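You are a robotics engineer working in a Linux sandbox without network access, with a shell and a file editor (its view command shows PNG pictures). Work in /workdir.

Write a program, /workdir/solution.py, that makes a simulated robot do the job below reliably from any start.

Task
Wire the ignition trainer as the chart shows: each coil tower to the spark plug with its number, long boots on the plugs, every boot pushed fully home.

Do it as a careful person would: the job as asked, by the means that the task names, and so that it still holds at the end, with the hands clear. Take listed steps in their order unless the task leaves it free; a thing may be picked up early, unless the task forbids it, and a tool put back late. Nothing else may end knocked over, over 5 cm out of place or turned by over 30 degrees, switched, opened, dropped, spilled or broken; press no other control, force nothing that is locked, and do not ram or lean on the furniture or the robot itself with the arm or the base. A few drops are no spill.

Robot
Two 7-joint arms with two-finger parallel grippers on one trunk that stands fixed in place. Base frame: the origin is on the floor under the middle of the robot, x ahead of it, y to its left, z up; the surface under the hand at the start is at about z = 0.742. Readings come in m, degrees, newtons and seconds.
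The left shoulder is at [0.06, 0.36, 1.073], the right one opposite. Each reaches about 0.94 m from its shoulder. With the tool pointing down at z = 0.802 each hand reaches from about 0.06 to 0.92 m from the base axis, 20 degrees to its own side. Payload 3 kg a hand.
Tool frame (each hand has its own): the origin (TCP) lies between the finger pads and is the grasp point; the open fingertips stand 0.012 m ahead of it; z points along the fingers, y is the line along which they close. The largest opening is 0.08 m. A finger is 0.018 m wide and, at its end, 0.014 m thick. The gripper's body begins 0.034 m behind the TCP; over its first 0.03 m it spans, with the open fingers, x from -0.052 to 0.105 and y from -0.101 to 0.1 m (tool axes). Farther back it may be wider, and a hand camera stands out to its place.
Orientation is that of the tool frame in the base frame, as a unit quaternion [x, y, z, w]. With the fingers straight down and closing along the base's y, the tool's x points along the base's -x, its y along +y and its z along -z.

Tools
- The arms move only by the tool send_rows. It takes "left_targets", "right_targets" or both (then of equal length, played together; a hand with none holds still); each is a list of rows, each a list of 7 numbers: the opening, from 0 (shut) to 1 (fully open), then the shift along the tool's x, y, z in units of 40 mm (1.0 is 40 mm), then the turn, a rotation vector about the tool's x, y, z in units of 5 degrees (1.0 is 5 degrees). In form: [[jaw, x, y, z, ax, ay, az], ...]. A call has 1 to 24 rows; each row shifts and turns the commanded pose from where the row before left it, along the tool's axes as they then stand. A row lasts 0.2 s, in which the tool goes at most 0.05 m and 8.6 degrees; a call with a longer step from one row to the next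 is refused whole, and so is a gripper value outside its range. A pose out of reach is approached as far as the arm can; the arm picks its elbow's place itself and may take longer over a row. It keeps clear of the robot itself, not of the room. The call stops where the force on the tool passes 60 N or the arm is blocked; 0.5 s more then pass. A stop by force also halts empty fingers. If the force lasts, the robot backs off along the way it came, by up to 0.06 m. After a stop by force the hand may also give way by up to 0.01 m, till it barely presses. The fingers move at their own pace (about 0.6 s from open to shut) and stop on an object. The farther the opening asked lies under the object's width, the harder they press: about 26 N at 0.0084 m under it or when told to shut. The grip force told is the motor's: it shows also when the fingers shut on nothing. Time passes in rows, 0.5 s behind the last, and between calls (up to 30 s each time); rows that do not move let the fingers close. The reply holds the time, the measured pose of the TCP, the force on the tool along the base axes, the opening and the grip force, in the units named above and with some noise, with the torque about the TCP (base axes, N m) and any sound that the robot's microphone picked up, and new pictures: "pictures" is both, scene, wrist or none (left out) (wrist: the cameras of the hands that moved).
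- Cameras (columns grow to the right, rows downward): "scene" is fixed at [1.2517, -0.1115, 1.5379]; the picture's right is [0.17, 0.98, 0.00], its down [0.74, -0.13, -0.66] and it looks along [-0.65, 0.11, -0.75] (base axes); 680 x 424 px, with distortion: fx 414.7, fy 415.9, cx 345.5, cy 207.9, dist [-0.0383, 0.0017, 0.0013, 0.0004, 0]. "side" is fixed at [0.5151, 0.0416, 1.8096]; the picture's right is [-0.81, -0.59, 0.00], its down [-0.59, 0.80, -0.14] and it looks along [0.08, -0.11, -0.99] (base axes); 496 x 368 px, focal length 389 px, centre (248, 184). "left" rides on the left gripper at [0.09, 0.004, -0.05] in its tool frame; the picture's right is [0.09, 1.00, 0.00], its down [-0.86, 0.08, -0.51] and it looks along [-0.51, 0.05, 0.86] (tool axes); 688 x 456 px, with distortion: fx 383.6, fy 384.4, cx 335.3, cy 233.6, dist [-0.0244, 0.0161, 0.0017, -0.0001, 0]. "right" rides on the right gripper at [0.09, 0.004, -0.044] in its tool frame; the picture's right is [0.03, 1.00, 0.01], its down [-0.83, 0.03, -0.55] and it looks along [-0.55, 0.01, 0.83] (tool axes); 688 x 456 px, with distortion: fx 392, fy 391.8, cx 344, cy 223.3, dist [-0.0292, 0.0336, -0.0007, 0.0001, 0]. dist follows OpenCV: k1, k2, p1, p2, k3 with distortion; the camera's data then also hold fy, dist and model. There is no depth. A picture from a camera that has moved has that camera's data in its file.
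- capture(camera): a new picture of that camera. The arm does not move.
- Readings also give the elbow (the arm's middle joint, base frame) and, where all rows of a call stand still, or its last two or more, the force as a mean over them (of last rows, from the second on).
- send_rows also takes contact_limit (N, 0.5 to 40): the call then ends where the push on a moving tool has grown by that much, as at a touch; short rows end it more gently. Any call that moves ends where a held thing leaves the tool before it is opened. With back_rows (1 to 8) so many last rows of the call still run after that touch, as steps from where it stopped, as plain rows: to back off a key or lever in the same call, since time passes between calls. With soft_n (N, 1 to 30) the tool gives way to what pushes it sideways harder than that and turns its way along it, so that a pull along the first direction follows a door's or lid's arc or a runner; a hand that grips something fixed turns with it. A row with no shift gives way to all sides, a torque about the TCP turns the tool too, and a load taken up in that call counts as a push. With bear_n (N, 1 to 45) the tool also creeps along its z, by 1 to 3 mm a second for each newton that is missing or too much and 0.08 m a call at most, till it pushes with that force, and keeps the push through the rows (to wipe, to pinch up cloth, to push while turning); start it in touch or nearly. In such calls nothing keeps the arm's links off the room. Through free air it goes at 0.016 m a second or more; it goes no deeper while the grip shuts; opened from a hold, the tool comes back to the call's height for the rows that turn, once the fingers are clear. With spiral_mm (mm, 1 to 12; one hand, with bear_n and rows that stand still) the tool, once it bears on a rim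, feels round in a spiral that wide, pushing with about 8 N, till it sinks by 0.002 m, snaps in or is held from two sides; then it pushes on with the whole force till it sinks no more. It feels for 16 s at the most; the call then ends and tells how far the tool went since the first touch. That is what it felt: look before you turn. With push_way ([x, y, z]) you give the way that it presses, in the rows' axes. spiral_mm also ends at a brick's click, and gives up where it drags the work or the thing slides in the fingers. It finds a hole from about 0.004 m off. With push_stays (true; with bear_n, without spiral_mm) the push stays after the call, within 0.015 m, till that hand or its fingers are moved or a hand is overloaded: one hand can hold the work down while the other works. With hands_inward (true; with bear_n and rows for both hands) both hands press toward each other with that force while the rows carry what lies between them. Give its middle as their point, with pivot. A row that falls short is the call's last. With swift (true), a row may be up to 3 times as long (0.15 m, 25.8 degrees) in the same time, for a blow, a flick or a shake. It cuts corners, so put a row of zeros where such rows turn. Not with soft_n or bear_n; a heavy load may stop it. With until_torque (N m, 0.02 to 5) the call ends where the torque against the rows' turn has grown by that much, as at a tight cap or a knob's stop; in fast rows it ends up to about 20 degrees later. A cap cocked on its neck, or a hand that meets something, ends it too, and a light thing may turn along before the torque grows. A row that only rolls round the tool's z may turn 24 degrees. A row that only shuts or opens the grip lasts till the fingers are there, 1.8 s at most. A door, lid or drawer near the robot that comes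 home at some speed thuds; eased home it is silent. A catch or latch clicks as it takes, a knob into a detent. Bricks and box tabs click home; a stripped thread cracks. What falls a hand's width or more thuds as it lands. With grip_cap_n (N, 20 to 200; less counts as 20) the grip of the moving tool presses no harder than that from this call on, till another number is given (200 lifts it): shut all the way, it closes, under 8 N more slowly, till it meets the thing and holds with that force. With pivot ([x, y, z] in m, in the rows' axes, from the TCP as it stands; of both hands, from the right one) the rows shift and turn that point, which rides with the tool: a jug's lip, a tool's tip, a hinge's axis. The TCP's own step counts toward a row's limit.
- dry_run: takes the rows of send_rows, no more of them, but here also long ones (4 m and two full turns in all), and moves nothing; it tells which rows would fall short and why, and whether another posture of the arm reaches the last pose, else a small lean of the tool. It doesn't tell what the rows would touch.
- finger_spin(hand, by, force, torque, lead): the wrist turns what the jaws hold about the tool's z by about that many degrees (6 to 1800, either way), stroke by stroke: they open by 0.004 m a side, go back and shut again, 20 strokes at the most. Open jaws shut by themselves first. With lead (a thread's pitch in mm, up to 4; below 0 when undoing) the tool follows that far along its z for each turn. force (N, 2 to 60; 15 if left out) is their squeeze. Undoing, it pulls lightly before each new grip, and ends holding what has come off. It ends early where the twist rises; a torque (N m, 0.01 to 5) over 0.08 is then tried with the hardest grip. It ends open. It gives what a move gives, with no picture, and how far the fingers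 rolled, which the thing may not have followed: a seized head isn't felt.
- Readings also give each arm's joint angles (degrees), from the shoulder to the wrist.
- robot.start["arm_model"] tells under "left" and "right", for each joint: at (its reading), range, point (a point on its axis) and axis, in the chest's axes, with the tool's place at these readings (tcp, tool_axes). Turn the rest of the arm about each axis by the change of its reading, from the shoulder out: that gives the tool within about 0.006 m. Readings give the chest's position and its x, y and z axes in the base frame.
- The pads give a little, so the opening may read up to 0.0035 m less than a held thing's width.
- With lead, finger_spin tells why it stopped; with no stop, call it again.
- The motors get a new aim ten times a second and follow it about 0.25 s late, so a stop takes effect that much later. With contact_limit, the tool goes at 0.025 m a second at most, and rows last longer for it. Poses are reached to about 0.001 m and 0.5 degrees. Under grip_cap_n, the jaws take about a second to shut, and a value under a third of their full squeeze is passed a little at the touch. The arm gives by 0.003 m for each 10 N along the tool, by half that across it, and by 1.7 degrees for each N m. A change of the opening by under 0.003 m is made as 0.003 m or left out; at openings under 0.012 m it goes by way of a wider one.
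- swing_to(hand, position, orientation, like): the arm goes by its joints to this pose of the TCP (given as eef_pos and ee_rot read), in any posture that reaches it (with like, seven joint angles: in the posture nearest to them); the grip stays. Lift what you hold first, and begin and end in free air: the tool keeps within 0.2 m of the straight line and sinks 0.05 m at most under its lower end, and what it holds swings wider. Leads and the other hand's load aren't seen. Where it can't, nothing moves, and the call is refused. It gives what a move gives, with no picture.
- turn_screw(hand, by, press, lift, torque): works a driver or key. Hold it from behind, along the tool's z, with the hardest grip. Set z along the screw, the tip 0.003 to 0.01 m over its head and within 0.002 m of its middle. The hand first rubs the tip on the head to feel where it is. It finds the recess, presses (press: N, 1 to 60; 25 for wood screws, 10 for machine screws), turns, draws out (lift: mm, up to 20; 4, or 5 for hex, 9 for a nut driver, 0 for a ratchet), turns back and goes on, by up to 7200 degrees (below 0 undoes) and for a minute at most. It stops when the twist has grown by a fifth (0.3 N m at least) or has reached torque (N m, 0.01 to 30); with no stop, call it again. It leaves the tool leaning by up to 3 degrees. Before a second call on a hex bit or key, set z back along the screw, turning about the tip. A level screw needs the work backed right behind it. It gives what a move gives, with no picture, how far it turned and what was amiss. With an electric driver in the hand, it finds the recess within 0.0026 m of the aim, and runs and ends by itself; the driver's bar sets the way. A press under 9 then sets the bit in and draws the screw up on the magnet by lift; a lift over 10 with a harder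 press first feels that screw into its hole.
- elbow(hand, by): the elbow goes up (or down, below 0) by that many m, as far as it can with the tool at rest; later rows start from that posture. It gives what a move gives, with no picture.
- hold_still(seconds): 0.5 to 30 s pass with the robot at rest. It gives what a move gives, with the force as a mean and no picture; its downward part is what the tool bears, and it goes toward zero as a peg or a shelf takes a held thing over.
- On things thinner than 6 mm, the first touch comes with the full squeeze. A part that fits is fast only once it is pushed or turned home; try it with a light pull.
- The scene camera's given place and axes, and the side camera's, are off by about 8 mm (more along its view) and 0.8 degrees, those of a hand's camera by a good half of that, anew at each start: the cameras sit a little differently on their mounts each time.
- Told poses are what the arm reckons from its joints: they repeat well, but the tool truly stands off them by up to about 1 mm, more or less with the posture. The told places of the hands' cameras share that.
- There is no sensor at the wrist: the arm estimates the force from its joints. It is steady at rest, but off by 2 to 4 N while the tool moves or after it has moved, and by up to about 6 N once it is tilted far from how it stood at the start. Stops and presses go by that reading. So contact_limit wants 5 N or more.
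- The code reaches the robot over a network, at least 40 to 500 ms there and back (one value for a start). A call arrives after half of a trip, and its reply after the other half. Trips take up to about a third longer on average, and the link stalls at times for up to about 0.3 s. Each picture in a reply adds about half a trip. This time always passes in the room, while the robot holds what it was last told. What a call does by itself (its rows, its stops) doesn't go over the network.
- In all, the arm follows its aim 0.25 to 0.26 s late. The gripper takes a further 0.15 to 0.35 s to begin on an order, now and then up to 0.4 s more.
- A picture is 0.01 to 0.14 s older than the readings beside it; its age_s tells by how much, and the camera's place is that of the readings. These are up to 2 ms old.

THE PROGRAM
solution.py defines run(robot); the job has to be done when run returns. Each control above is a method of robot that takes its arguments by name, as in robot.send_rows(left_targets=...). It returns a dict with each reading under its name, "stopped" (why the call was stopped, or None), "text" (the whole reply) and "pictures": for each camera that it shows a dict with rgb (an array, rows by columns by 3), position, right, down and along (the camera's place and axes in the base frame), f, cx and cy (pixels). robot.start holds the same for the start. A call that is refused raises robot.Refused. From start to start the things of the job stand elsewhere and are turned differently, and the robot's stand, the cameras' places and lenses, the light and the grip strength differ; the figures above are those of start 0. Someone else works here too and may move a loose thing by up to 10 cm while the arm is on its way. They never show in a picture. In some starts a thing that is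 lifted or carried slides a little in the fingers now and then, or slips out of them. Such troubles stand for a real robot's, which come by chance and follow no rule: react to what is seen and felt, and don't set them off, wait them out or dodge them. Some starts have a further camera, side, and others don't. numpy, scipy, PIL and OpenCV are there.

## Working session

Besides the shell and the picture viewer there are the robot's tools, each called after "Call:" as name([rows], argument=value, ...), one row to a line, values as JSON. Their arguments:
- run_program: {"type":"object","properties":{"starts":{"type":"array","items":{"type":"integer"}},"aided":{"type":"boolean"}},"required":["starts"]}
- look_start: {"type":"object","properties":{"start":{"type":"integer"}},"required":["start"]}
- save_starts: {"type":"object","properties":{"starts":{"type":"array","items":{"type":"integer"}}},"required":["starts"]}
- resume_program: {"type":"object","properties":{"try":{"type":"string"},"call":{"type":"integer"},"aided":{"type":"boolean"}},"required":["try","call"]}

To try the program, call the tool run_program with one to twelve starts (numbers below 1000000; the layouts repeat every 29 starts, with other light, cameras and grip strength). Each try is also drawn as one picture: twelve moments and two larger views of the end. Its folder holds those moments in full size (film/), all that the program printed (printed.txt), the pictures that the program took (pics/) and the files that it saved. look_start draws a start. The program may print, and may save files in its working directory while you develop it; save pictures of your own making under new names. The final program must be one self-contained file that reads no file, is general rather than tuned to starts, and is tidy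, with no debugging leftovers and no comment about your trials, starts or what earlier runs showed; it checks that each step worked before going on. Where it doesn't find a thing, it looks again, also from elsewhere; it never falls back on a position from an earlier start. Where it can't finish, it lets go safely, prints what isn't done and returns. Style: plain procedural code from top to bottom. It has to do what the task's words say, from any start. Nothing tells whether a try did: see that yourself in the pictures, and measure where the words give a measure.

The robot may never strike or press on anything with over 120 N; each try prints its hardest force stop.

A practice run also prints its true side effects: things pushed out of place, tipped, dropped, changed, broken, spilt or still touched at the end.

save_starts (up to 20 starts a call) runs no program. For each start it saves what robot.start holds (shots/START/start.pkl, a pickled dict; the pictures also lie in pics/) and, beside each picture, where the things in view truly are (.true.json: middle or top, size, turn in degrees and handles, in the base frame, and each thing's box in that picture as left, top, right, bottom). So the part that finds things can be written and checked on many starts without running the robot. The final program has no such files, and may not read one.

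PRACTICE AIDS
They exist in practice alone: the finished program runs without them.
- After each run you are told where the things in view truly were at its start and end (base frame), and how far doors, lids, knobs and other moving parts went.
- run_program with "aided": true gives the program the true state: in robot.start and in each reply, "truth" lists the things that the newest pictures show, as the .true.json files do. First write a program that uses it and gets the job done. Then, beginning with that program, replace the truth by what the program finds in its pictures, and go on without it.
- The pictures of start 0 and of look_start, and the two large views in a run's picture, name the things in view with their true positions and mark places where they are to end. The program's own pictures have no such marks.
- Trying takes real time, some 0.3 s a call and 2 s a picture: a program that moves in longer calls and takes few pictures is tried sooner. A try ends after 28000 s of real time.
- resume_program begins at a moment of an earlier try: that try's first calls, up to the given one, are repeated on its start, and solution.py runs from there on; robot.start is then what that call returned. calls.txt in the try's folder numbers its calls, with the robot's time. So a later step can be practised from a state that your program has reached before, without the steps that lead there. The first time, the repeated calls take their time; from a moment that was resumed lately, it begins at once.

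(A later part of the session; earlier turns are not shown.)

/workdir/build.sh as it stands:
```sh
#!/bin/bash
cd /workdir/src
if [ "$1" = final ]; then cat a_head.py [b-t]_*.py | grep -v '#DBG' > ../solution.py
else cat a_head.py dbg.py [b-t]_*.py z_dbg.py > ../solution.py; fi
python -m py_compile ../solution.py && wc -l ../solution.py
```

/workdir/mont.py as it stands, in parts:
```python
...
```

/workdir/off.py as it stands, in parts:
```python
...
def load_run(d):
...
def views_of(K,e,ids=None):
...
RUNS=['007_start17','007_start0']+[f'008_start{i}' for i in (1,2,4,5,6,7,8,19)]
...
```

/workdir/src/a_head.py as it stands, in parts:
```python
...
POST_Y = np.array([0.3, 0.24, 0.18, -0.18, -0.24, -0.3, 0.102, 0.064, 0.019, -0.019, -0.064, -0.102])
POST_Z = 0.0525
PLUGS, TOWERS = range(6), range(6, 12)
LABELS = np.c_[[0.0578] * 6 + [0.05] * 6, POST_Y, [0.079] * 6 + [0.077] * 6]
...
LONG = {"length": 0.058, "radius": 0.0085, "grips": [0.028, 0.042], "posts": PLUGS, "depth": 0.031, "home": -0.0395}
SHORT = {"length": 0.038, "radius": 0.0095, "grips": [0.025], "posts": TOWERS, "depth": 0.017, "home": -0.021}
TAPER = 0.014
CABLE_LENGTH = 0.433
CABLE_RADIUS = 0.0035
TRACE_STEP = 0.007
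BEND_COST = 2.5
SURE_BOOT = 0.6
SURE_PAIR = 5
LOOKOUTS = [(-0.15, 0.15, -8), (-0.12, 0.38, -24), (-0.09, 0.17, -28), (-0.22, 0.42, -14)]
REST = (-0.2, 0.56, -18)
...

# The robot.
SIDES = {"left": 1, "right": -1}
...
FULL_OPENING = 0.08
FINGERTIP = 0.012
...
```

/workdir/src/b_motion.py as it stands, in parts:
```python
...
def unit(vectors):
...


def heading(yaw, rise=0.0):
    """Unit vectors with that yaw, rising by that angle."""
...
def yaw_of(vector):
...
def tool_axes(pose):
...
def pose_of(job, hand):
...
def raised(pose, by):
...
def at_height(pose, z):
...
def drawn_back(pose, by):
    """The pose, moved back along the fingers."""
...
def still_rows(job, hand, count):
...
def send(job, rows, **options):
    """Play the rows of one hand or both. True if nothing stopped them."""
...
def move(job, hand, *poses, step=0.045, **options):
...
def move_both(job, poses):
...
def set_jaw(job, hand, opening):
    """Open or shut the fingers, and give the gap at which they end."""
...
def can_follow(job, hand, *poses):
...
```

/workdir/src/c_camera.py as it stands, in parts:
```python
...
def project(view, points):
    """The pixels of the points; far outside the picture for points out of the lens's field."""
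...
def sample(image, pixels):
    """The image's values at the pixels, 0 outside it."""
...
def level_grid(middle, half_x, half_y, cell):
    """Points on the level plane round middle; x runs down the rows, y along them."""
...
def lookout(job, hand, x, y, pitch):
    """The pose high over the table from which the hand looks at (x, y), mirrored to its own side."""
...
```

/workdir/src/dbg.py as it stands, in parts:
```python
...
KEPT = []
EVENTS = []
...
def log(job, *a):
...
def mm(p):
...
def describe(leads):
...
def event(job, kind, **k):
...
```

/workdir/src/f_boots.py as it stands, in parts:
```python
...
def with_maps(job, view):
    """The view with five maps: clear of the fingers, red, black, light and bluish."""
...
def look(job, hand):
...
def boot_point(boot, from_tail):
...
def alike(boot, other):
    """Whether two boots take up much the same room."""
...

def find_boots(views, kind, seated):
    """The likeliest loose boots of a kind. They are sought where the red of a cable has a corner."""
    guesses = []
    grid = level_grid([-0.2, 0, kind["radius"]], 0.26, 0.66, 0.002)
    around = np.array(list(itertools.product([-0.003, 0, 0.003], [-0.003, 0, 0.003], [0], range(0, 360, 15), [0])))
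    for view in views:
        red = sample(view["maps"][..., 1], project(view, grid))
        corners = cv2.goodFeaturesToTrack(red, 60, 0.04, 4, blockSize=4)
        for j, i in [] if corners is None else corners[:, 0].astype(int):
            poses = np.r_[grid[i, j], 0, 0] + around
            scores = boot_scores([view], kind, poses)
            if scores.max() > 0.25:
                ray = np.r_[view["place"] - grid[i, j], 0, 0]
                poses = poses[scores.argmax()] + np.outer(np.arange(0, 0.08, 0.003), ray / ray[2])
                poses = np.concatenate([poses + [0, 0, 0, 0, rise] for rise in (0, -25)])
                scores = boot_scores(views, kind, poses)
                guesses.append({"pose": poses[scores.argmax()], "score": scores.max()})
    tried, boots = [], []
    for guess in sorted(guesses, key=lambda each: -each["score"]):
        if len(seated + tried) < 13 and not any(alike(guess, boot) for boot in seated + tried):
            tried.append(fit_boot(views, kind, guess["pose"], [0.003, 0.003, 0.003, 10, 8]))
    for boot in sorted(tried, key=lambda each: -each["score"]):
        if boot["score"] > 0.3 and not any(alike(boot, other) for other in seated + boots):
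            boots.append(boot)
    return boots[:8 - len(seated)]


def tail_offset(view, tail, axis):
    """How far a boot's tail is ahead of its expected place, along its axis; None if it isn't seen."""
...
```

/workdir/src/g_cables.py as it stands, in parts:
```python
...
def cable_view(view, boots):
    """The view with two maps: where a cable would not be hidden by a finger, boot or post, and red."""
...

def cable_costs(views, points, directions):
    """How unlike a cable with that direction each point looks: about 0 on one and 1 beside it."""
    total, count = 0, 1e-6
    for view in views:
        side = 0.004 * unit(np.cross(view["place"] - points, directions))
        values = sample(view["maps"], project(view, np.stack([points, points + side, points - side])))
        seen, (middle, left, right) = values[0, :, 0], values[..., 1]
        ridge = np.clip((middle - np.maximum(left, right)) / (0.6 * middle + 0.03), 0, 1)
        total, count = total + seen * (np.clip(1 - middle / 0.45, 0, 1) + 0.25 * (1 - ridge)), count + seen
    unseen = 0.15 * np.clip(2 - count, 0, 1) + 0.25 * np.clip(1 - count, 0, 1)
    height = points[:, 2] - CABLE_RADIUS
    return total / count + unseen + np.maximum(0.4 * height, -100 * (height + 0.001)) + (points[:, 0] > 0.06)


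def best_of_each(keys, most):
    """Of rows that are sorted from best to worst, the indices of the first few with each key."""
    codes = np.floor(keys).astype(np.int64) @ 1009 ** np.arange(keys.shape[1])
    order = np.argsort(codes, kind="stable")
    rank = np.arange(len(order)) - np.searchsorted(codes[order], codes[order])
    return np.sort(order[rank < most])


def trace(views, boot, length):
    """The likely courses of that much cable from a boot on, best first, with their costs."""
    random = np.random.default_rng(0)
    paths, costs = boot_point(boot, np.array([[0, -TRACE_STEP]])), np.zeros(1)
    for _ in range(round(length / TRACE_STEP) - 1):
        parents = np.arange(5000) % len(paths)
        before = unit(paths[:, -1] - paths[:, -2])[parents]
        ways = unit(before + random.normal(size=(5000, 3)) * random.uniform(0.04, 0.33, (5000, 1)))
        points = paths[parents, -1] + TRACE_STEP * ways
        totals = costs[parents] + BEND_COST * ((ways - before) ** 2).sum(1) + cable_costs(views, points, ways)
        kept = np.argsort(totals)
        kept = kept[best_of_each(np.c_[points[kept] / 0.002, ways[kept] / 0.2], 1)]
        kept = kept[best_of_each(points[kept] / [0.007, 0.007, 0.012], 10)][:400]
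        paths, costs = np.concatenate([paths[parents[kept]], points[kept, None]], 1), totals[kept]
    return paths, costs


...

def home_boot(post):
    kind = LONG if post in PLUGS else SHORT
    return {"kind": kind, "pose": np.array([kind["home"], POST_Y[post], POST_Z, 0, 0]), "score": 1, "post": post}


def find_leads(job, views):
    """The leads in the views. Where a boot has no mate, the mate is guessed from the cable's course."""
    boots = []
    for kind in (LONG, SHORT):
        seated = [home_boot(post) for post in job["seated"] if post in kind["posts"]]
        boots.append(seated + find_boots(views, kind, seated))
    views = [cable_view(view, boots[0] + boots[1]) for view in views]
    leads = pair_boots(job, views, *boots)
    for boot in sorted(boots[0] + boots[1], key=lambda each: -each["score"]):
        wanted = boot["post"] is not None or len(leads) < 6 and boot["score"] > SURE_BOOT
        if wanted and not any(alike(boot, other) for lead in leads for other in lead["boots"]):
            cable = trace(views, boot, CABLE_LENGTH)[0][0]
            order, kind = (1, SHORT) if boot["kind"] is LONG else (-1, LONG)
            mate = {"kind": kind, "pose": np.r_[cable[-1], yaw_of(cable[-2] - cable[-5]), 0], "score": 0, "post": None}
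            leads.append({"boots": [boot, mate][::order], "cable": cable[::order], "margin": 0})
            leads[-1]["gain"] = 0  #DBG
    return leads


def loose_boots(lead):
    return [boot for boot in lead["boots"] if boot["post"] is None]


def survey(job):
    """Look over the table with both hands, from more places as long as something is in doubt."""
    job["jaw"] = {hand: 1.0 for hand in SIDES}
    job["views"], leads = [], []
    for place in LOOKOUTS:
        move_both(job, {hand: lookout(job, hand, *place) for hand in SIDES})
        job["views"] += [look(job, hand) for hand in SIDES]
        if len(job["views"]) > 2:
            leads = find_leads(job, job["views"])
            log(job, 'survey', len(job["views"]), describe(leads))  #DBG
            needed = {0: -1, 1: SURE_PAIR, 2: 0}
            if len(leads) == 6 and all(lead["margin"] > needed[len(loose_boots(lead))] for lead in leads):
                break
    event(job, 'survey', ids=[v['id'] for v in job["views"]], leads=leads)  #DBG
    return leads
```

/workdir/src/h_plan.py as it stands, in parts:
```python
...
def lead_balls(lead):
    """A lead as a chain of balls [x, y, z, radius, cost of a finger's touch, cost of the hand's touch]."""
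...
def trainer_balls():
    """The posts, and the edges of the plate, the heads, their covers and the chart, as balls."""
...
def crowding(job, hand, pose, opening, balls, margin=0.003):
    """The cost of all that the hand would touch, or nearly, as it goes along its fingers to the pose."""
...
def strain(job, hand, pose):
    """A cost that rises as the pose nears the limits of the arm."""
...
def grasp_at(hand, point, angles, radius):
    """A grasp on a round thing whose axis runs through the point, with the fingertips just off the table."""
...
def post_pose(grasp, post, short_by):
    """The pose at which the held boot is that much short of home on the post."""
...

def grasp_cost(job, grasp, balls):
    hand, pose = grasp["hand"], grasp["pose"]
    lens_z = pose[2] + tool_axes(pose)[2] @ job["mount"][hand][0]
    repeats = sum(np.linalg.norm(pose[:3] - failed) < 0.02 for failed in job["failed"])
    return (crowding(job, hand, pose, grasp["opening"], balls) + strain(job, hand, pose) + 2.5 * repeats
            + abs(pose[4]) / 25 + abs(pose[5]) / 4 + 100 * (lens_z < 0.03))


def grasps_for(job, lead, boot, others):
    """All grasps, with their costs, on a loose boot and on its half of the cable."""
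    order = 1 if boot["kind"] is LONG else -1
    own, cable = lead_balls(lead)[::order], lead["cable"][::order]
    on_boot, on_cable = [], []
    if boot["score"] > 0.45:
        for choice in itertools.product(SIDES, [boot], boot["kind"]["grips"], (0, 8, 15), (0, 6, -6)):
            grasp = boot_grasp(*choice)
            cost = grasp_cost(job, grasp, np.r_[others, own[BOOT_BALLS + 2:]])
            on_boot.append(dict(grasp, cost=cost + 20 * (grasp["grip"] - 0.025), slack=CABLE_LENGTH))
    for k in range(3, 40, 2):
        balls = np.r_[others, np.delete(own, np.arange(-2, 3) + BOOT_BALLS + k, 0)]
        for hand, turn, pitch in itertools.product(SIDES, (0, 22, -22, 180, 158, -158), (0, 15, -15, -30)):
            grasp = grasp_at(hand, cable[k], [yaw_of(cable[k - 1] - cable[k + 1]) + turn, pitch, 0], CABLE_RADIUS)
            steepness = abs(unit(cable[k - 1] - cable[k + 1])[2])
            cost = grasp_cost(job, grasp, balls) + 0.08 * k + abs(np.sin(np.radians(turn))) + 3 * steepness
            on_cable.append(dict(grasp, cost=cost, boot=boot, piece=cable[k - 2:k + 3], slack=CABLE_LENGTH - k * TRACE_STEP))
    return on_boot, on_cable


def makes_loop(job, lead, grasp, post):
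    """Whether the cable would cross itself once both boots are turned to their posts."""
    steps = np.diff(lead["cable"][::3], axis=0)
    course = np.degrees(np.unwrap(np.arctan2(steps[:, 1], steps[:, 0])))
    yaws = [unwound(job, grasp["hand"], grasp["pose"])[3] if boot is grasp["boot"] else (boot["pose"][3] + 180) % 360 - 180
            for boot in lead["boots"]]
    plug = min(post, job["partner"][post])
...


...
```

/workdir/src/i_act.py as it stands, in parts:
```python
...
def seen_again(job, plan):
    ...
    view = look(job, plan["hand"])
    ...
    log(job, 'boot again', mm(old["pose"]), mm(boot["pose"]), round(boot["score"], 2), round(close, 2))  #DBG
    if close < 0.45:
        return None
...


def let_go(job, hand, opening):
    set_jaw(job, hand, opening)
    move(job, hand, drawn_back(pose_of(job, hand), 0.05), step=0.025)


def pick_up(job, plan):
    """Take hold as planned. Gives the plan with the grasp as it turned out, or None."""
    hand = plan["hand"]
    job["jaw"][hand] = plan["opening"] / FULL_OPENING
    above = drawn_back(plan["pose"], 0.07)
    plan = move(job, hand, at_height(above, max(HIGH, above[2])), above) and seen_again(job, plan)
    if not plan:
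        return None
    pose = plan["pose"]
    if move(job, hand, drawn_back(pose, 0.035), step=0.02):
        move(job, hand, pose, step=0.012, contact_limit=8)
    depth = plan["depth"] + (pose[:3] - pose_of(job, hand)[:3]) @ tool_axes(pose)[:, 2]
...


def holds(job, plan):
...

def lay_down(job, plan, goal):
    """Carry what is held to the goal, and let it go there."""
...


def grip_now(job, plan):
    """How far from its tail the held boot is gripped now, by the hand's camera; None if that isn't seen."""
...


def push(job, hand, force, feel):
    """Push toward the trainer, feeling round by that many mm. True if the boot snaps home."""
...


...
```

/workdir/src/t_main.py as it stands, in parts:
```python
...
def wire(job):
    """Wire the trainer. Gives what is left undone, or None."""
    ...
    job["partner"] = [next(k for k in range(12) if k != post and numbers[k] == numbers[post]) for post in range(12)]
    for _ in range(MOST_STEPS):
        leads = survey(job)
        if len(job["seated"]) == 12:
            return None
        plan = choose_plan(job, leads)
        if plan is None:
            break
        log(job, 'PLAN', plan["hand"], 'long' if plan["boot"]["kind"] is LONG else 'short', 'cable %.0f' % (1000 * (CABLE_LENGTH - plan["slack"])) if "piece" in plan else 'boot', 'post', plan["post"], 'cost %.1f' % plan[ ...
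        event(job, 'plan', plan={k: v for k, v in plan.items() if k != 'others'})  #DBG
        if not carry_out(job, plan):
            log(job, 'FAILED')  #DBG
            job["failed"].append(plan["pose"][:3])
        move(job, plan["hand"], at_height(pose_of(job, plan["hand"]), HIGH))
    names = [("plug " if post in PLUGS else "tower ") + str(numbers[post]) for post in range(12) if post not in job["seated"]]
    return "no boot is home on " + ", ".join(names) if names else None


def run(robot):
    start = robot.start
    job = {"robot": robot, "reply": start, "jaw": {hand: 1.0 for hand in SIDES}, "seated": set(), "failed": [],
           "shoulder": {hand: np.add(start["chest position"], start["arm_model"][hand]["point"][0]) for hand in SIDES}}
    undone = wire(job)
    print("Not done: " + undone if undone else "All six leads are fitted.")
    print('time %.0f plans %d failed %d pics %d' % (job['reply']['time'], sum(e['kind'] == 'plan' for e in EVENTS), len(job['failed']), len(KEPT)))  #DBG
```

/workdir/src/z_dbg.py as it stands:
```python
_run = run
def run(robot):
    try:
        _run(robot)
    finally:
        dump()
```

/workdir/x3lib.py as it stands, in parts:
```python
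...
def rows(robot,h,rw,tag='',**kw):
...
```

View /workdir/v/a.png

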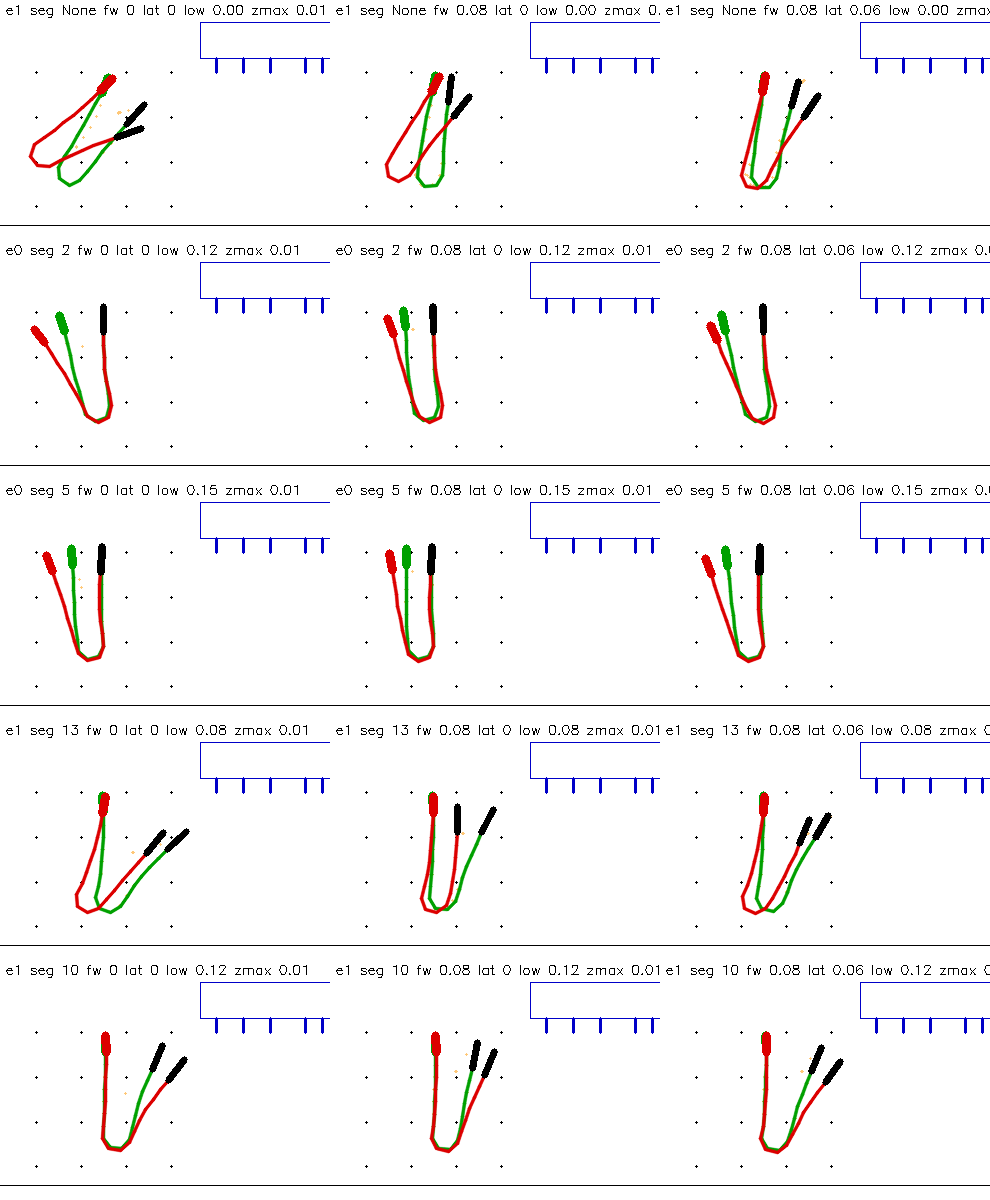

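```bash
cd /workdir && cp -r src src_v1 && python - <<'E'
import re
def sub(f,a,b):
    s=open('src/'+f).read(); assert s.count(a)==1,(f,a,s.count(a)); open('src/'+f,'w').write(s.replace(a,b))
def cut(f,a,b,new):
    s=open('src/'+f).read(); i=s.index(a); j=s.index(b,i) if b else len(s); open('src/'+f,'w').write(s[:i]+new+s[j:])
open('ed.py','w').write('''def sub(f,a,b):
    s=open('/workdir/src/'+f).read(); assert s.count(a)==1,(f,a,s.count(a)); open('/workdir/src/'+f,'w').write(s.replace(a,b))
def cut(f,a,b,new):
    s=open('/workdir/src/'+f).read(); i=s.index(a); j=s.index(b,i) if b else len(s); open('/workdir/src/'+f,'w').write(s[:i]+new+s[j:])
''')
cut('a_head.py','LOOKOUTS =','# The robot.','''LOOKOUTS = [(-0.15, 0.15, -8), (-0.2, 0.3, -28), (-0.13, 0.5, -14), (-0.1, 0.17, -28), (-0.24, 0.42, -5)]
REST = (-0.2, 0.56, -18)
BOOT_BALLS = 6
HIGH = 0.17
HANG = 0.4
HOME_WITHIN = 0.0013
MOST_STEPS = 22

''')
cut('g_cables.py','def cable_costs','def best_of_each','''def cable_costs(views, points, directions):
    """How unlike a cable with that direction each point looks: about 0 on one and 1 beside it."""
    total, count = 0, 1e-6
    for view in views:
        side = 0.004 * unit(np.cross(view["place"] - points, directions))
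        values = sample(view["maps"], project(view, np.stack([points, points + side, points - side])))
        seen, (middle, left, right) = values[0, :, 0], values[..., 1]
        ridge = np.clip((middle - np.maximum(left, right)) / (0.6 * middle + 0.03), 0, 1)
        total, count = total + seen * (np.clip(1 - middle / 0.45, 0, 1) + 0.25 * (1 - ridge)), count + seen
    unseen = 0.15 * np.clip(2 - count, 0, 1) + 0.25 * np.clip(1 - count, 0, 1)
    height = points[:, 2] - CABLE_RADIUS
    sunk = np.minimum(-100 * (height + 0.001), np.where(points[:, 0] < SAFE_X, 0.1, np.inf))
    return total / count + unseen + np.maximum(0.4 * height, sunk) + (points[:, 0] > 0.06) * (abs(points[:, 1]) < 0.36)


def overlap(gaps):
    """1 where two points, that far apart, are on the same stretch of cable; else 0."""
    return np.clip(3.2 - 500 * np.sqrt(gaps ** 2 @ [1, 1, 0.3]), 0, 1)


''')
cut('g_cables.py','def trace(','def home_boot','''def trace(views, boot, length, taken):
    """The likely courses of that much cable from a boot on, best first, with their costs. They shun taken points."""
    random, tree = np.random.default_rng(0), cKDTree(taken)
    paths, costs = boot_point(boot, np.array([[0, -TRACE_STEP]])), np.zeros(1)
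    for _ in range(round(length / TRACE_STEP) - 1):
        parents = np.arange(5000) % len(paths)
        before = unit(paths[:, -1] - paths[:, -2])[parents]
        ways = unit(before + random.normal(size=(5000, 3)) * random.uniform(0.04, 0.33, (5000, 1)))
        points = paths[parents, -1] + TRACE_STEP * ways
        totals = costs[parents] + BEND_COST * ((ways - before) ** 2).sum(1) + cable_costs(views, points, ways)
        totals += overlap(paths[parents] - points[:, None]).max(1)
        totals += 0.5 * overlap(taken[tree.query(points)[1]] - points)
        kept = np.argsort(totals)
        kept = kept[best_of_each(np.c_[points[kept] / 0.002, ways[kept] / 0.2], 1)]
        kept = kept[best_of_each(points[kept] / [0.007, 0.007, 0.012], 10)][:400]
        paths, costs = np.concatenate([paths[parents[kept]], points[kept, None]], 1), totals[kept]
    return paths[:200], costs[:200]


def trace_half(views, boot, taken):
    return trace(views, boot, CABLE_LENGTH / 2 - TRACE_STEP, taken)


def join_halves(one, other):
    """The best whole cable that two traced halves make, if it has to have a lead's length, and its cost."""
    chords = other[0][None, :, -1] - one[0][:, None, -1]
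    ways = [unit(paths[:, -1] - paths[:, -2]) for paths, _ in (one, other)]
    bends = ((unit(chords) - ways[0][:, None]) ** 2).sum(2) + ((unit(chords) + ways[1]) ** 2).sum(2)
    steps = one[0].shape[1]
    excess = np.linalg.norm(chords, axis=2) + 2 * (steps - 1) * TRACE_STEP - CABLE_LENGTH
    (first, rows), (second, columns) = (np.unique(paths.reshape(-1, 3), axis=0, return_inverse=True)
                                        for paths, _ in (one, other))
    shared = overlap(first[:, None] - second)[:, columns.reshape(-1, steps)].max(2)[rows.reshape(-1, steps)].sum(1)
    costs = one[1][:, None] + other[1] + 0.6 * BEND_COST * bends + (excess / 0.006) ** 2 + np.maximum(shared - 2, 0)
    i, j = np.unravel_index(costs.argmin(), costs.shape)
    return np.r_[one[0][i], other[0][j, ::-1]], costs.min()


def pair_boots(job, views, longs, shorts, taken):
    """The leads, best first: each has its two boots, its cable, and how much worse any other pairing would be."""
    halves = [[trace_half(views, boot, taken) for boot in boots] for boots in (longs, shorts)]
    cables, gains = {}, np.zeros((len(longs), len(shorts)))
    for i, j in np.ndindex(gains.shape):
        cables[i, j], cost = join_halves(halves[0][i], halves[1][j])
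        unmoved = any(alike(shorts[j], boot) for boot in job["lying"].get(longs[i]["post"], []))
        gains[i, j] = max(20 * (min(longs[i]["score"], 0.8) + min(shorts[j]["score"], 0.8)) - 12 * unmoved - cost, 0)
    pairs = linear_sum_assignment(-gains)
    leads = []
    for i, j in sorted(zip(*pairs), key=lambda pair: -gains[pair]):
        others = gains.copy()
        others[i, j] = 0
        margin = gains[pairs].sum() - others[linear_sum_assignment(-others)].sum()
        if gains[i, j] > 0:
            leads.append({"boots": [longs[i], shorts[j]], "cable": cables[i, j], "margin": margin})
            leads[-1]["gain"] = gains[i, j]  #DBG
    return leads


''')
cut('g_cables.py','def find_leads',None,'''def find_leads(job, views):
    """The leads in the views. Where a boot has no mate, the mate is guessed from the cable's course."""
    seated = {post: home_boot(post) for post in job["seated"]}
    boots = []
    for kind in (LONG, SHORT):
        home = [boot for boot in seated.values() if boot["kind"] is kind]
        boots.append([boot for boot in home if job["partner"][boot["post"]] not in seated] + find_boots(views, kind, home))
    views = [cable_view(view, boots[0] + boots[1] + list(seated.values())) for view in views]
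    leads, taken = [], LABELS
    for plug in PLUGS:
        if plug in seated and job["partner"][plug] in seated:
            ends = [seated[plug], seated[job["partner"][plug]]]
            cable, cost = join_halves(*(trace_half(views, boot, taken) for boot in ends))
            leads.append({"boots": ends, "cable": cable, "margin": np.inf})
            leads[-1]["gain"] = 32 - cost  #DBG
    taken = np.concatenate([LABELS] + [lead["cable"] for lead in leads])
    leads = (leads + pair_boots(job, views, *boots, taken))[:6]
    for boot in sorted(boots[0] + boots[1], key=lambda each: -each["score"]):
        wanted = boot["post"] is not None or len(leads) < 6 and boot["score"] > SURE_BOOT
        if wanted and not any(alike(boot, other) for lead in leads for other in lead["boots"]):
            cable = trace(views, boot, CABLE_LENGTH, np.concatenate([LABELS] + [lead["cable"] for lead in leads]))[0][0]
            order, kind = (1, SHORT) if boot["kind"] is LONG else (-1, LONG)
            mate = {"kind": kind, "pose": np.r_[cable[-1], yaw_of(cable[-2] - cable[-5]), 0], "score": 0, "post": None}
            leads.append({"boots": [boot, mate][::order], "cable": cable[::order], "margin": 0})
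            leads[-1]["gain"] = 0  #DBG
    return leads


def loose_boots(lead):
    return [boot for boot in lead["boots"] if boot["post"] is None]


def survey(job):
    """Look over the table with both hands, never from quite the same places, and longer if something is in doubt."""
    job["jaw"] = {hand: 1.0 for hand in SIDES}
    job["views"], leads = [], []
    for place in LOOKOUTS + job["random"].uniform(-1, 1, (len(LOOKOUTS), 3)) * [0.03, 0.01, 4]:
        move_both(job, {hand: lookout(job, hand, *place) for hand in SIDES})
        job["views"] += [look(job, hand) for hand in SIDES]
        if len(job["views"]) in (6, 10):
            leads = find_leads(job, job["views"])
            log(job, 'survey', len(job["views"]), describe(leads))  #DBG
            if len(leads) == 6 and all(lead["margin"] > SURE_PAIR * (len(loose_boots(lead)) == 1) for lead in leads):
                break
    event(job, 'survey', ids=[v['id'] for v in job["views"]], leads=leads)  #DBG
    return leads


''')
sub('a_head.py','HANG = 0.4\n','HANG = 0.4\nSAFE_X = -0.29\n')
sub('f_boots.py','level_grid([-0.2, 0, kind["radius"]], 0.26, 0.66, 0.002)','level_grid([-0.16, 0, kind["radius"]], 0.28, 0.78, 0.002)')
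sub('f_boots.py','''        red = sample(view["maps"][..., 1], project(view, grid))
''','''        red = sample(view["maps"][..., 1], project(view, grid))
''')
sub('f_boots.py','''cv2.goodFeaturesToTrack(red, 60, 0.04, 4, blockSize=4)''','''cv2.goodFeaturesToTrack(red, 90, 0.04, 4, mask=np.uint8(~behind_posts(grid)), blockSize=4)''')
sub('f_boots.py','def find_boots(','''def behind_posts(points):
    return (points[..., 0] > 0.06) & (abs(points[..., 1]) < 0.42)


def find_boots(''')
sub('g_cables.py','(points[:, 0] > 0.06) * (abs(points[:, 1]) < 0.36)','behind_posts(points)')

cut('h_plan.py','def makes_loop',None,'''def seated_boot(lead):
    return next((boot for boot in lead["boots"] if boot["post"] is not None), None)


def open_posts(job, lead):
    """The posts that the lead's next boot may go on: a free plug, or the one that matches its first boot's."""
    if seated_boot(lead):
        return [job["partner"][seated_boot(lead)["post"]]]
    return [plug for plug in PLUGS if not {plug, job["partner"][plug]} & job["seated"]]


def plug_cost(job, lead, leads, plug):
    """What speaks against taking this loose lead to that plug now.

    It should not lie under another lead nor come to lie on a loose one, its bend should carry its
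    short boot to the plug's outer side, and leads that lie far out need the plugs on their side.
    """
    side, cable, cost = np.sign(POST_Y[plug]), lead["cable"], 0
    spare = sum(side * POST_Y[post] > 0 for post in open_posts(job, lead)) - 1
    for other in (each for each in leads if each is not lead):
        apart, nearest = cKDTree(other["cable"][:, :2]).query(cable[:, :2])
        cost += (apart < 0.006) @ np.clip(0.4 + 100 * (other["cable"][nearest, 2] - cable[:, 2]), 0, 0.8)
        if not seated_boot(other):
            x, y, _, _, weights, _ = lead_balls(other).T
            outside = side * (y - POST_Y[plug])
            covered = (x > -0.21) & (side * (y - POST_Y[job["partner"][plug]]) > -0.02) & (outside < 0.27)
            cost += covered @ (weights * np.where(outside < 0.02, 0.06, 0.02))
            spare -= side * other["boots"][0]["pose"][1] > 0.15
    steps = np.diff(cable[::3], axis=0)
    course = np.unwrap(np.arctan2(steps[:, 1], steps[:, 0]))
    return cost + 5 * (side * (course[-1] - course[0]) > 0) + 8 * (spare < 0)


def way_to_post(plan, start):
    """The poses through which the held boot goes to its post: where it is lifted, and where it is lowered."""
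    before = post_pose(plan, plan["post"], plan["boot"]["kind"]["depth"] + 0.01)
    if seated_boot(plan["lead"]):
        over = np.r_[-0.07, (start[1] + before[1]) / 2, 0.22, before[3:]]
        return [at_height(start, 0.13), over], [over, at_height(before, 0.13), before]
    outside = np.r_[-0.07, before[1] + 0.25 * np.sign(before[1]), 0.33, before[3:]]
    return way_up(start, HANG), [at_height(outside, HANG), outside, raised(before, 0.03), before]


def way_up(start, height):
    """The poses that lift a lead, away from the posts and from the table's edge."""
    clear = start + [np.clip(-0.16 - start[0], -0.08, 0.05), 0, 0, 0, 0, 0]
    return [raised(start, 0.02), at_height(clear, min(height, HIGH)), at_height(clear, height)]


def way_to_clear_place(job, plan, start):
    """The poses through which what is held goes to a place where its boot lies free and handy."""
    hand, pose, boot, fixed = plan["hand"], plan["pose"], plan["boot"], seated_boot(plan["lead"])
    chord = boot_point(boot, 0.05) - drawn_back(pose, -plan["depth"])[:3]
    posts = [np.array([0, POST_Y[post] * (1 if fixed else 2), POST_Z, 0, 15, 0]) for post in open_posts(job, plan["lead"])]
    reach = {each: min([strain(job, each, post) for post in posts], default=0) for each in SIDES}
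    tree, options = cKDTree(plan["others"][:, :2]), []
    for x, y, yaw in itertools.product(np.arange(-0.25, -0.03, 0.03), np.arange(-0.6, 0.61, 0.03), range(-100, 101, 20)):
        later = np.array([x, y, 0.014, yaw, 0, 0])
        point = np.r_[x, y, plan["radius"]] - (np.linalg.norm(chord) - 0.025) * heading(yaw)
        goal = grasp_at(hand, point, [pose[3] + yaw - yaw_of(chord), plan["pitch"], 0], plan["radius"])["pose"]
        leg = later[:2] - np.outer(np.linspace(-0.03, 0.23, 14), heading(yaw)[:2])
        cost = 2 * np.linalg.norm(goal[:2] - start[:2]) + strain(job, hand, goal) + repeats(job["laid"], goal, 0.05)
        cost += crowding(job, hand, goal, plan["opening"], plan["others"])
        cost += 0.5 * crowding(job, hand, later, 0.028, plan["others"], 0.03)
        cost += min(strain(job, each, later) + reach[each] for each in SIDES)
        if fixed:
            cost += 30 * np.linalg.norm(leg[-1] - [-0.22, fixed["pose"][1]])
            cost += 100 * max(np.linalg.norm(goal[:3] - fixed["pose"][:3]) - 0.8 * plan["slack"], 0)
        else:
            cost += 0.4 * np.clip(1.5 - tree.query(leg)[0] / 0.06, 0, 1).sum()
            cost += 100 * max(SAFE_X + 0.06 * abs(heading(yaw)[1]) - leg[:, 0].min(), leg[:, 0].max() + 0.01, 0)
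        options.append((cost, goal, yaw))
    _, goal, yaw = min(options, key=lambda option: option[0])
    if fixed:
        return way_up(start, 0.13), [at_height(goal, 0.13), raised(goal, 0.002)]
    return way_up(start, HANG), [at_height(goal, HANG) + np.r_[0.07 * heading(yaw), 0, 0, 0], raised(goal, 0.002)]


def make_plans(job, leads):
    """All that could be done next, best first: to put a boot on a post, or to lay it where it is handier."""
    plans = []
    for lead in filter(loose_boots, leads):
        others = np.concatenate([trainer_balls()] + [lead_balls(each) for each in leads if each is not lead])
        if seated_boot(lead):
            costs = {post: -15 for post in open_posts(job, lead)}
        else:
            overhang = max(SAFE_X - lead["cable"][:, 0].mean(), 0)
            costs = {plug: plug_cost(job, lead, leads, plug) - min(200 * overhang, 8) for plug in open_posts(job, lead)}
        for boot in loose_boots(lead):
            on_boot, on_cable = grasps_for(job, lead, boot, others)
            options = [(grasp, None, 3 + min(costs.values(), default=0)) for grasp in on_boot + on_cable]
            if lead["margin"] >= SURE_PAIR or not seated_boot(lead):
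                options += [(grasp, post, costs[post] + strain(job, grasp["hand"], post_pose(grasp, post, 0)))
                            for grasp in on_boot for post in costs
                            if post in boot["kind"]["posts"] and SIDES[grasp["hand"]] * POST_Y[post] > -0.15]
            plans += [dict(grasp, post=post, lead=lead, others=others, cost=grasp["cost"] + cost)
                      for grasp, post, cost in options if grasp["cost"] < 25 and cost < 40]
    return sorted(plans, key=lambda plan: plan["cost"])


def way_for(job, plan, start):
    return way_to_clear_place(job, plan, start) if plan["post"] is None else way_to_post(plan, start)


def choose_plan(job, leads):
    """The best plan that the arm can follow from end to end."""
    refused = []
    for plan in make_plans(job, leads):
        hand, pose = plan["hand"], plan["pose"]
        key = (hand, plan["post"], *np.round(pose / [0.03, 0.03, 1, 40, 7, 100]))
        if key not in refused and len(refused) < 40:
            up, down = way_for(job, plan, pose)
            plan["goal"] = down[-1]  #DBG
            move_both(job, {each: lookout(job, each, *REST) for each in SIDES if each != hand})
            if can_follow(job, hand, at_height(pose, HIGH), pose, *up, *down):
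                return plan
            refused.append(key)
    return None


''')
cut('h_plan.py','def grasp_cost','def grasps_for','''def repeats(places, pose, within):
    """A cost for trying again what has been tried at one of the places."""
    return 2.5 * sum(np.linalg.norm(pose[:3] - place) < within for place in places)


def grasp_cost(job, grasp, balls):
    hand, pose = grasp["hand"], grasp["pose"]
    lens_z = pose[2] + tool_axes(pose)[2] @ job["mount"][hand][0]
    return (crowding(job, hand, pose, grasp["opening"], balls) + strain(job, hand, pose) + repeats(job["failed"], pose, 0.02)
            + abs(pose[4]) / 25 + abs(pose[5]) / 4 + 100 * (lens_z < 0.03 or grasp["depth"] > FINGERTIP + 0.001))


''')
sub('h_plan.py','''cost = grasp_cost(job, grasp, balls) + 0.08 * k + abs(np.sin(np.radians(turn))) + 3 * steepness
            on_cable.append(dict(grasp, cost=cost, boot=boot, piece''','''cost = grasp_cost(job, grasp, balls) + abs(np.sin(np.radians(turn))) + 3 * steepness
            cost += k * (0.15 if seated_boot(lead) else 0.02)
            on_cable.append(dict(grasp, cost=cost, boot=boot, pitch=pitch, piece''')
sub('i_act.py','if close < 0.45:','if close < 0.35:')
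cut('i_act.py','def let_go','def pick_up','''def let_go(job, hand, opening):
    set_jaw(job, hand, opening)
    move(job, hand, drawn_back(pose_of(job, hand), 0.05), contact_limit=15)


def rise(job, hand):
    """Raise the empty hand. Where a cable holds it back, it turns and slips out from under it."""
    for turn in (0, 30, -60, 60, -60):
        here = pose_of(job, hand)
        aside = here + np.r_[0.03 * heading(here[3]), turn, 0, 0] * (turn != 0)
        aside[[0, 2]] = min(aside[0], max(here[0], -0.06)), max(here[2] - 0.02 * (turn != 0), min(here[2], 0.12))
        if move(job, hand, aside, drawn_back(aside, max(HIGH + 0.03 - aside[2], 0)), contact_limit=15):
            return


''')
cut('i_act.py','def lay_down','def grip_now','''def carry(job, plan):
    """Carry what is held to its post, or without one to a clear place. True if it has come there."""
    hand = plan["hand"]
    up, down = way_for(job, plan, pose_of(job, hand))
    guard = {"contact_limit": 15}
    if move(job, hand, *up, **guard) and move(job, hand, down[0], step=0.03, **(guard if seated_boot(plan["lead"]) else {})):
        move(job, hand, *down[1:], contact_limit=12)
    return holds(job, plan) and np.linalg.norm(pose_of(job, hand)[:3] - down[-1][:3]) < 0.03


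def lay_down(job, plan):
    """Lower what is held till it touches down, clear of the posts, and let it go."""
    hand, here = plan["hand"], pose_of(job, plan["hand"])
    low = grasp_at(hand, np.r_[here[:2], plan["radius"] + 0.002], here[3:], plan["radius"])["pose"]
    while crowding(job, hand, low, plan["opening"], trainer_balls(), 0.01) > 0:
        low[0] -= 0.01
    if holds(job, plan) and here[2] > 0.035:
        move(job, hand, at_height(low, here[2]), low, contact_limit=10)
    job["laid"].append(pose_of(job, hand)[:3])
    let_go(job, hand, plan["opening"])


''')
cut('i_act.py','def push(',None,'''def snapped(job):
    return "snap" in str(job["reply"].get("heard"))


def push_hard(job, hand, by):
    """Push straight toward the trainer, slowly, by that much at most. True if a boot snaps home."""
    move(job, hand, pose_of(job, hand) + [by, 0, 0, 0, 0, 0], step=max(0.0018, by / 23), contact_limit=40)
    return snapped(job)


def put_on(job, plan):
    """Push the held boot on its post, feeling for the tip. Gives whether it is on, and whether it snapped home."""
    hand, post, kind = plan["hand"], plan["post"], plan["boot"]["kind"]
    before = post_pose(plan, post, kind["depth"] + 0.01)
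    for lift in (0, 0.004, -0.004):
        grip = grip_now(job, plan) if holds(job, plan) else None
        if grip is None or not TAPER < grip < kind["length"] - 0.004:
            break
        held = dict(plan, grip=grip)
        move(job, hand, raised(post_pose(held, post, kind["depth"] + 0.004), lift), contact_limit=15)
        way = tool_axes(pose_of(job, hand))[0].tolist()
        send(job, {hand: still_rows(job, hand, 4)}, bear_n=36, spiral_mm=6, push_way=way)
        off = post_pose(held, post, 0) - pose_of(job, hand)
        log(job, 'off', mm(-off))  #DBG
        if snapped(job) or off[0] < kind["depth"] / 2 and np.linalg.norm(off[1:3]) < 0.008:
            return True, snapped(job) or push_hard(job, hand, max(off[0], 0) + 0.018)
        move(job, hand, np.r_[before[0], pose_of(job, hand)[1:]], before, step=0.01)
    return False, False


def short_of_home(view, post):
    """How far the boot on the post lacks of being home, by a close view; None if none is seen there."""
    offset = tail_offset(view, home_boot(post)["pose"][:3], heading(0))
    log(None, 'home?', post, offset)  #DBG
    return None if offset is None else -offset


def press_home(job, hand, post, pitch, heard):
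    """Check the boot on the post, and press on its shoulder from behind till it is home. True if it is."""
    tail = home_boot(post)["pose"][:3]
    for attempt in range(3):
        lack = short_of_home(look(job, hand), post)
        home = lack is not None and lack < HOME_WITHIN * (2 if heard else 1)
        if lack is None or home and (heard or attempt) or attempt == 2:
            return home
        behind = drawn_back(np.r_[tail - [max(lack, 0) + 0.012, 0, 0], 0, pitch, 0], 0.003)
        move(job, hand, raised(behind, 0.04), behind, step=0.012, contact_limit=10)
        set_jaw(job, hand, 0.0092)
        heard = push_hard(job, hand, max(lack, 0) + 0.03)
        move(job, hand, behind, step=0.01)
        let_go(job, hand, 0.027)


def carry_out(job, plan):
    """Do what the plan says. True if it worked."""
    hand, post = plan["hand"], plan["post"]
    plan = pick_up(job, plan)
    if not plan:
        return False
    arrived = carry(job, plan)
    if arrived and post is not None:
        on, heard = put_on(job, plan)
        if on:
            let_go(job, hand, plan["opening"])
            if press_home(job, hand, post, plan["pitch"], heard):
                job["seated"].add(post)
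            return post in job["seated"]
        carry(job, dict(plan, post=None))
    lay_down(job, plan)
    return arrived and post is None


def check_posts(job):
    """Take a close look at every seated boot; press it home if it has worked loose, or note that it is off."""
    for hand, side in SIDES.items():
        move_both(job, {each: lookout(job, each, *REST) for each in SIDES})
        job["jaw"][hand] = 0.027 / FULL_OPENING
        for post in sorted((post for post in job["seated"] if side * POST_Y[post] > 0), key=lambda post: -abs(POST_Y[post])):
            move(job, hand, np.r_[home_boot(post)["pose"][:2] + [0.02, 0], 0.13, 0, 8, 0])
            lack = short_of_home(look(job, hand), post)
            if (lack is None or lack > HOME_WITHIN) and not press_home(job, hand, post, 8, False):
                job["seated"].remove(post)
        rise(job, hand)


''')
cut('t_main.py','    for _ in range(MOST_STEPS)',None,'''    for _ in range(MOST_STEPS):
        leads = survey(job)
        plan = choose_plan(job, leads)
        if plan is None:
            continue
        log(job, 'PLAN', plan["hand"], 'long' if plan["boot"]["kind"] is LONG else 'short', 'cable %.0f' % (1000 * (CABLE_LENGTH - plan["slack"])) if "piece" in plan else 'boot', 'post', plan["post"], 'cost %.1f' % plan["cost"], mm(plan["pose"]), '->', mm(plan["goal"]))  #DBG
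        event(job, 'plan', plan={k: v for k, v in plan.items() if k != 'others'})  #DBG
        if not carry_out(job, plan):
            log(job, 'FAILED')  #DBG
            job["failed"].append(plan["pose"][:3])
        elif plan["post"] is not None:
            job["lying"][plan["post"]] = [lead["boots"][1] for lead in leads]
            job["laid"] = []
        rise(job, plan["hand"])
        if len(job["seated"]) == 12:
            check_posts(job)
        if len(job["seated"]) == 12:
            return None
    names = [("plug " if post in PLUGS else "tower ") + str(numbers[post]) for post in range(12) if post not in job["seated"]]
    return "no boot is home on " + ", ".join(names)


def run(robot):
    start = robot.start
    job = {"robot": robot, "reply": start, "jaw": {hand: 1.0 for hand in SIDES}, "random": np.random.default_rng(0),
           "shoulder": {hand: np.add(start["chest position"], start["arm_model"][hand]["point"][0]) for hand in SIDES},
           "seated": set(), "failed": [], "laid": [], "lying": {}}
    undone = wire(job)
    move_both(job, {hand: lookout(job, hand, *REST) for hand in SIDES})
    print("Not done: " + undone if undone else "All six leads are fitted.")
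    print('time %.0f plans %d failed %d pics %d' % (job['reply']['time'], sum(e['kind'] == 'plan' for e in EVENTS), len(job['failed']), len(KEPT)))  #DBG
''')
E
cat y7.py; grep -rn "dry" runs/009_start*/log.txt | cut -c1-400 | head -5
```

```text
from off import *
N=[1,3,5,2,4,6,1,4,5,2,3,6]
for d in RUNS:
    K,E=load_run(d); e=E[-1]; job=e['job']; job.update(seated=set(),failed=[],partner=[next(k for k in range(12) if k!=p and N[k]==N[p]) for p in range(12)])
    V=[with_maps(job,v) for v in views_of(K,e)]
    leads=find_leads(job,V); t0=time.time()
    P=make_plans(job,leads); plan=P[0]; goal=clear_place(job,plan)
    print(d,describe(leads)); print('   %.1fs'%(time.time()-t0),len(P),plan['hand'],plan['boot']['kind']['length'],'piece' in plan,plan['post'],round(plan['cost'],1),mm(plan['pose']),mm(goal))
print(read_numbers(views_of(K,e,range(10))),LINES)
```

```bash
cd /workdir && cat > y7.py <<'E'
from off import *
from multiprocessing import Pool
N=[1,3,5,2,4,6,1,4,5,2,3,6]
def one(a):
    d,n=a
    K,E=load_run(d); e=[e for e in E if 'ids' in e][n]; job=e['job']; job.setdefault('seated',set()); job.setdefault('lying',{}); job.setdefault('laid',[]); job.update(failed=[],partner=[next(k for k in range(12) if k!=p and N[k]==N[p]) for p in range(12)]); job['seated']=set(job['seated'])
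    V=[with_maps(job,v) for v in views_of(K,e)]; t1=time.time()
    leads=find_leads(job,V); t0=time.time()
    P=make_plans(job,leads); plan=P[0]; t2=time.time(); up,down=way_for(job,plan,plan['pose'])
    return f"{d} {n} {describe(leads)}\n   {t0-t1:.1f}s {t2-t0:.1f}s {time.time()-t2:.1f}s {len(P)} {plan['hand']} {plan['boot']['kind']['length']} {'piece' in plan} {plan['post']} {plan['cost']:.1f} {mm(plan['pose'])} {mm(down[-1])}"
if __name__=='__main__':
    A=[(d,-1) for d in RUNS] if len(sys.argv)<2 else [(a.split(':')[0],int(n)) for a in sys.argv[1:] for n in a.split(':')[1].split(',')]
    with Pool(2) as P: print(*P.map(one,A,1),sep='\n')
E
export OMP_NUM_THREADS=1 OPENBLAS_NUM_THREADS=1; time python y7.py
```

```text
007_start17 -1 -24,7:0.9 -15,8:0.8 g28 m28 | -24,28:0.9 -24,22:0.9 g27 m27 | -17,-18:0.9 -13,-17:0.8 g27 m27 | -29,-26:0.9 -24,-22:0.9 g27 m27 | -8,5:0.8 -3,3:0.8 g26 m26 | -1,20:0.7 1,16:0.7 g18 m18
   7.1s 3.3s 2.3s 4616 right 0.038 True None 3.9 (-133.6 -208.7 14.1 92 0 0) (-80.4 -390.9 14.5 -78 0 0)
007_start0 -1 -24,-27:0.9 -16,-25:0.8 g28 m28 | -10,-25:0.9 -3,-22:0.8 g27 m27 | -26,22:0.9 -22,19:0.9 g27 m27 | -9,26:0.9 -4,22:0.9 g27 m27 | -7,-4:0.9 -2,-6:0.8 g27 m27 | -22,-9:0.9 -16,-1:0.8 g24 m24
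   7.9s 3.4s 0.0s 3207 left 0.058 False 0 3.7 (-103.0 235.0 17.9 235 8 6) (-53.7 300.0 61.0 0 8 0)
008_start1 -1 -25,-23:1.0 -21,-21:1.0 g26 m26 | -29,26:1.0 -24,23:1.0 g25 m25 | -9,31:0.9 -6,27:1.0 g24 m24 | -19,3:0.9 -18,6:0.9 g22 m22 | -1,-29:0.8 1,-25:0.8 g19 m12 | -4,-11:0.7 -1,-11:0.9 g18 m4
   7.8s 3.3s 0.0s 3815 left 0.058 False 0 2.1 (-103.1 286.6 16.9 237 1 6) (-52.5 300.0 60.3 0 0 0)
008_start2 -1 -12,24:0.9 -7,25:0.9 g25 m12 | -26,28:0.9 -20,25:1.0 g25 m12 | -26,-29:0.8 -22,-26:0.9 g25 m25 | -16,-19:0.8 -12,-10:0.9 g24 m24 | -28,10:1.0 -20,2:1.0 g23 m23 | -4,-16:0.7 1,-18:0.0 g0 m0
   10.0s 3.5s 0.0s 4625 left 0.058 False 2 3.0 (-266.6 119.5 15.1 53 8 0) (-53.4 180.0 58.7 0 8 0)
008_start4 -1 -26,2:1.0 -20,7:0.8 g27 m27 | -23,26:0.9 -18,21:0.8 g27 m27 | -15,4:0.9 -11,0:0.8 g25 m25 | -7,21:0.9 -2,18:0.6 g21 m21 | -18,-36:0.9 -6,-36:0.8 g20 m2 | -26,-32:0.9 -23,-30:0.8 g17 m2
   7.6s 3.2s 0.0s 4531 right 0.058 False 5 1.6 (-277.3 48.7 14.1 117 1 0) (-52.5 -300.0 57.2 0 0 0)
008_start5 -1 -28,26:0.9 -23,24:1.0 g27 m27 | -6,25:0.8 -3,21:0.7 g26 m26 | -23,7:0.9 -19,11:0.9 g25 m25 | -10,-13:0.9 -3,-15:0.9 g25 m25 | -11,2:0.8 -7,-0:0.9 g24 m24 | -27,-28:0.9 -23,-25:1.0 g24 m23
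   6.8s 3.2s 0.0s 3750 right 0.058 False 5 2.9 (-85.5 -91.7 17.9 68 8 -6) (-39.8 -300.0 61.6 0 8 0)
008_start6 -1 -28,-23:1.0 -17,-19:1.0 g27 m27 | -19,-2:0.9 -14,-1:0.9 g25 m25 | -27,9:0.9 -24,10:1.0 g25 m25 | -14,-27:0.9 -10,-24:0.9 g25 m25 | -10,29:0.9 -5,28:0.9 g24 m4 | -21,32:1.0 -18,27:1.0 g24 m4
   8.2s 3.3s 0.0s 6218 left 0.058 False 2 3.0 (-168.5 -46.6 14.0 308 -0 0) (-52.5 180.0 57.4 0 0 0)
008_start7 -1 -29,23:0.9 -24,21:1.0 g26 m26 | -17,-29:0.9 -6,-29:0.9 g25 m25 | -8,13:0.7 -3,12:0.9 g24 m24 | -9,-4:0.7 -4,-5:0.8 g23 m23 | -28,-28:0.8 -24,-25:0.9 g23 m23 | -27,4:0.9 -22,4:1.0 g23 m23
   7.9s 3.2s 0.0s 5313 right 0.058 False 5 1.0 (-165.5 -263.0 14.2 89 -1 0) (-52.5 -300.0 57.0 0 0 0)
008_start8 -1 -28,24:0.9 -21,22:0.8 g26 m26 | -28,-29:0.9 -26,-26:0.9 g25 m6 | -15,-1:0.9 -11,-8:0.8 g24 m24 | -29,-3:0.8 -27,-1:0.9 g24 m10 | -10,-30:0.9 -7,-31:0.8 g23 m6 | -3,25:0.8 -1,21:0.8 g22 m18
   7.7s 3.4s 0.0s 4450 left 0.058 False 2 3.4 (-176.3 -25.4 14.1 209 -1 0) (-52.5 180.0 57.7 0 0 0)
008_start19 -1 -26,30:1.0 -22,27:0.8 g27 m27 | -13,-7:0.9 -8,-9:0.8 g27 m27 | -25,-22:1.0 -20,-20:0.8 g25 m25 | -13,-20:1.0 -8,-19:0.7 g24 m24 | -5,21:0.9 -1,17:0.7 g21 m20 | -21,1:0.9 -22,-2:0.5 g12 m12
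   8.1s 3.4s 2.3s 4669 left 0.058 True None 4.9 (15.0 380.2 12.5 306 0 0) (-106.5 626.8 14.5 335 0 0)
real	1m2.524s
user	1m54.380s
sys	0m0.964s
```

```bash
cd /workdir && sed -i 's/MOST_STEPS = 22/MOST_STEPS = 20/' src/a_head.py && ./build.sh && python -m pyflakes solution.py 2>&1 | head
```

```text
1124 ../solution.py
python3.13: No module named pyflakes
```

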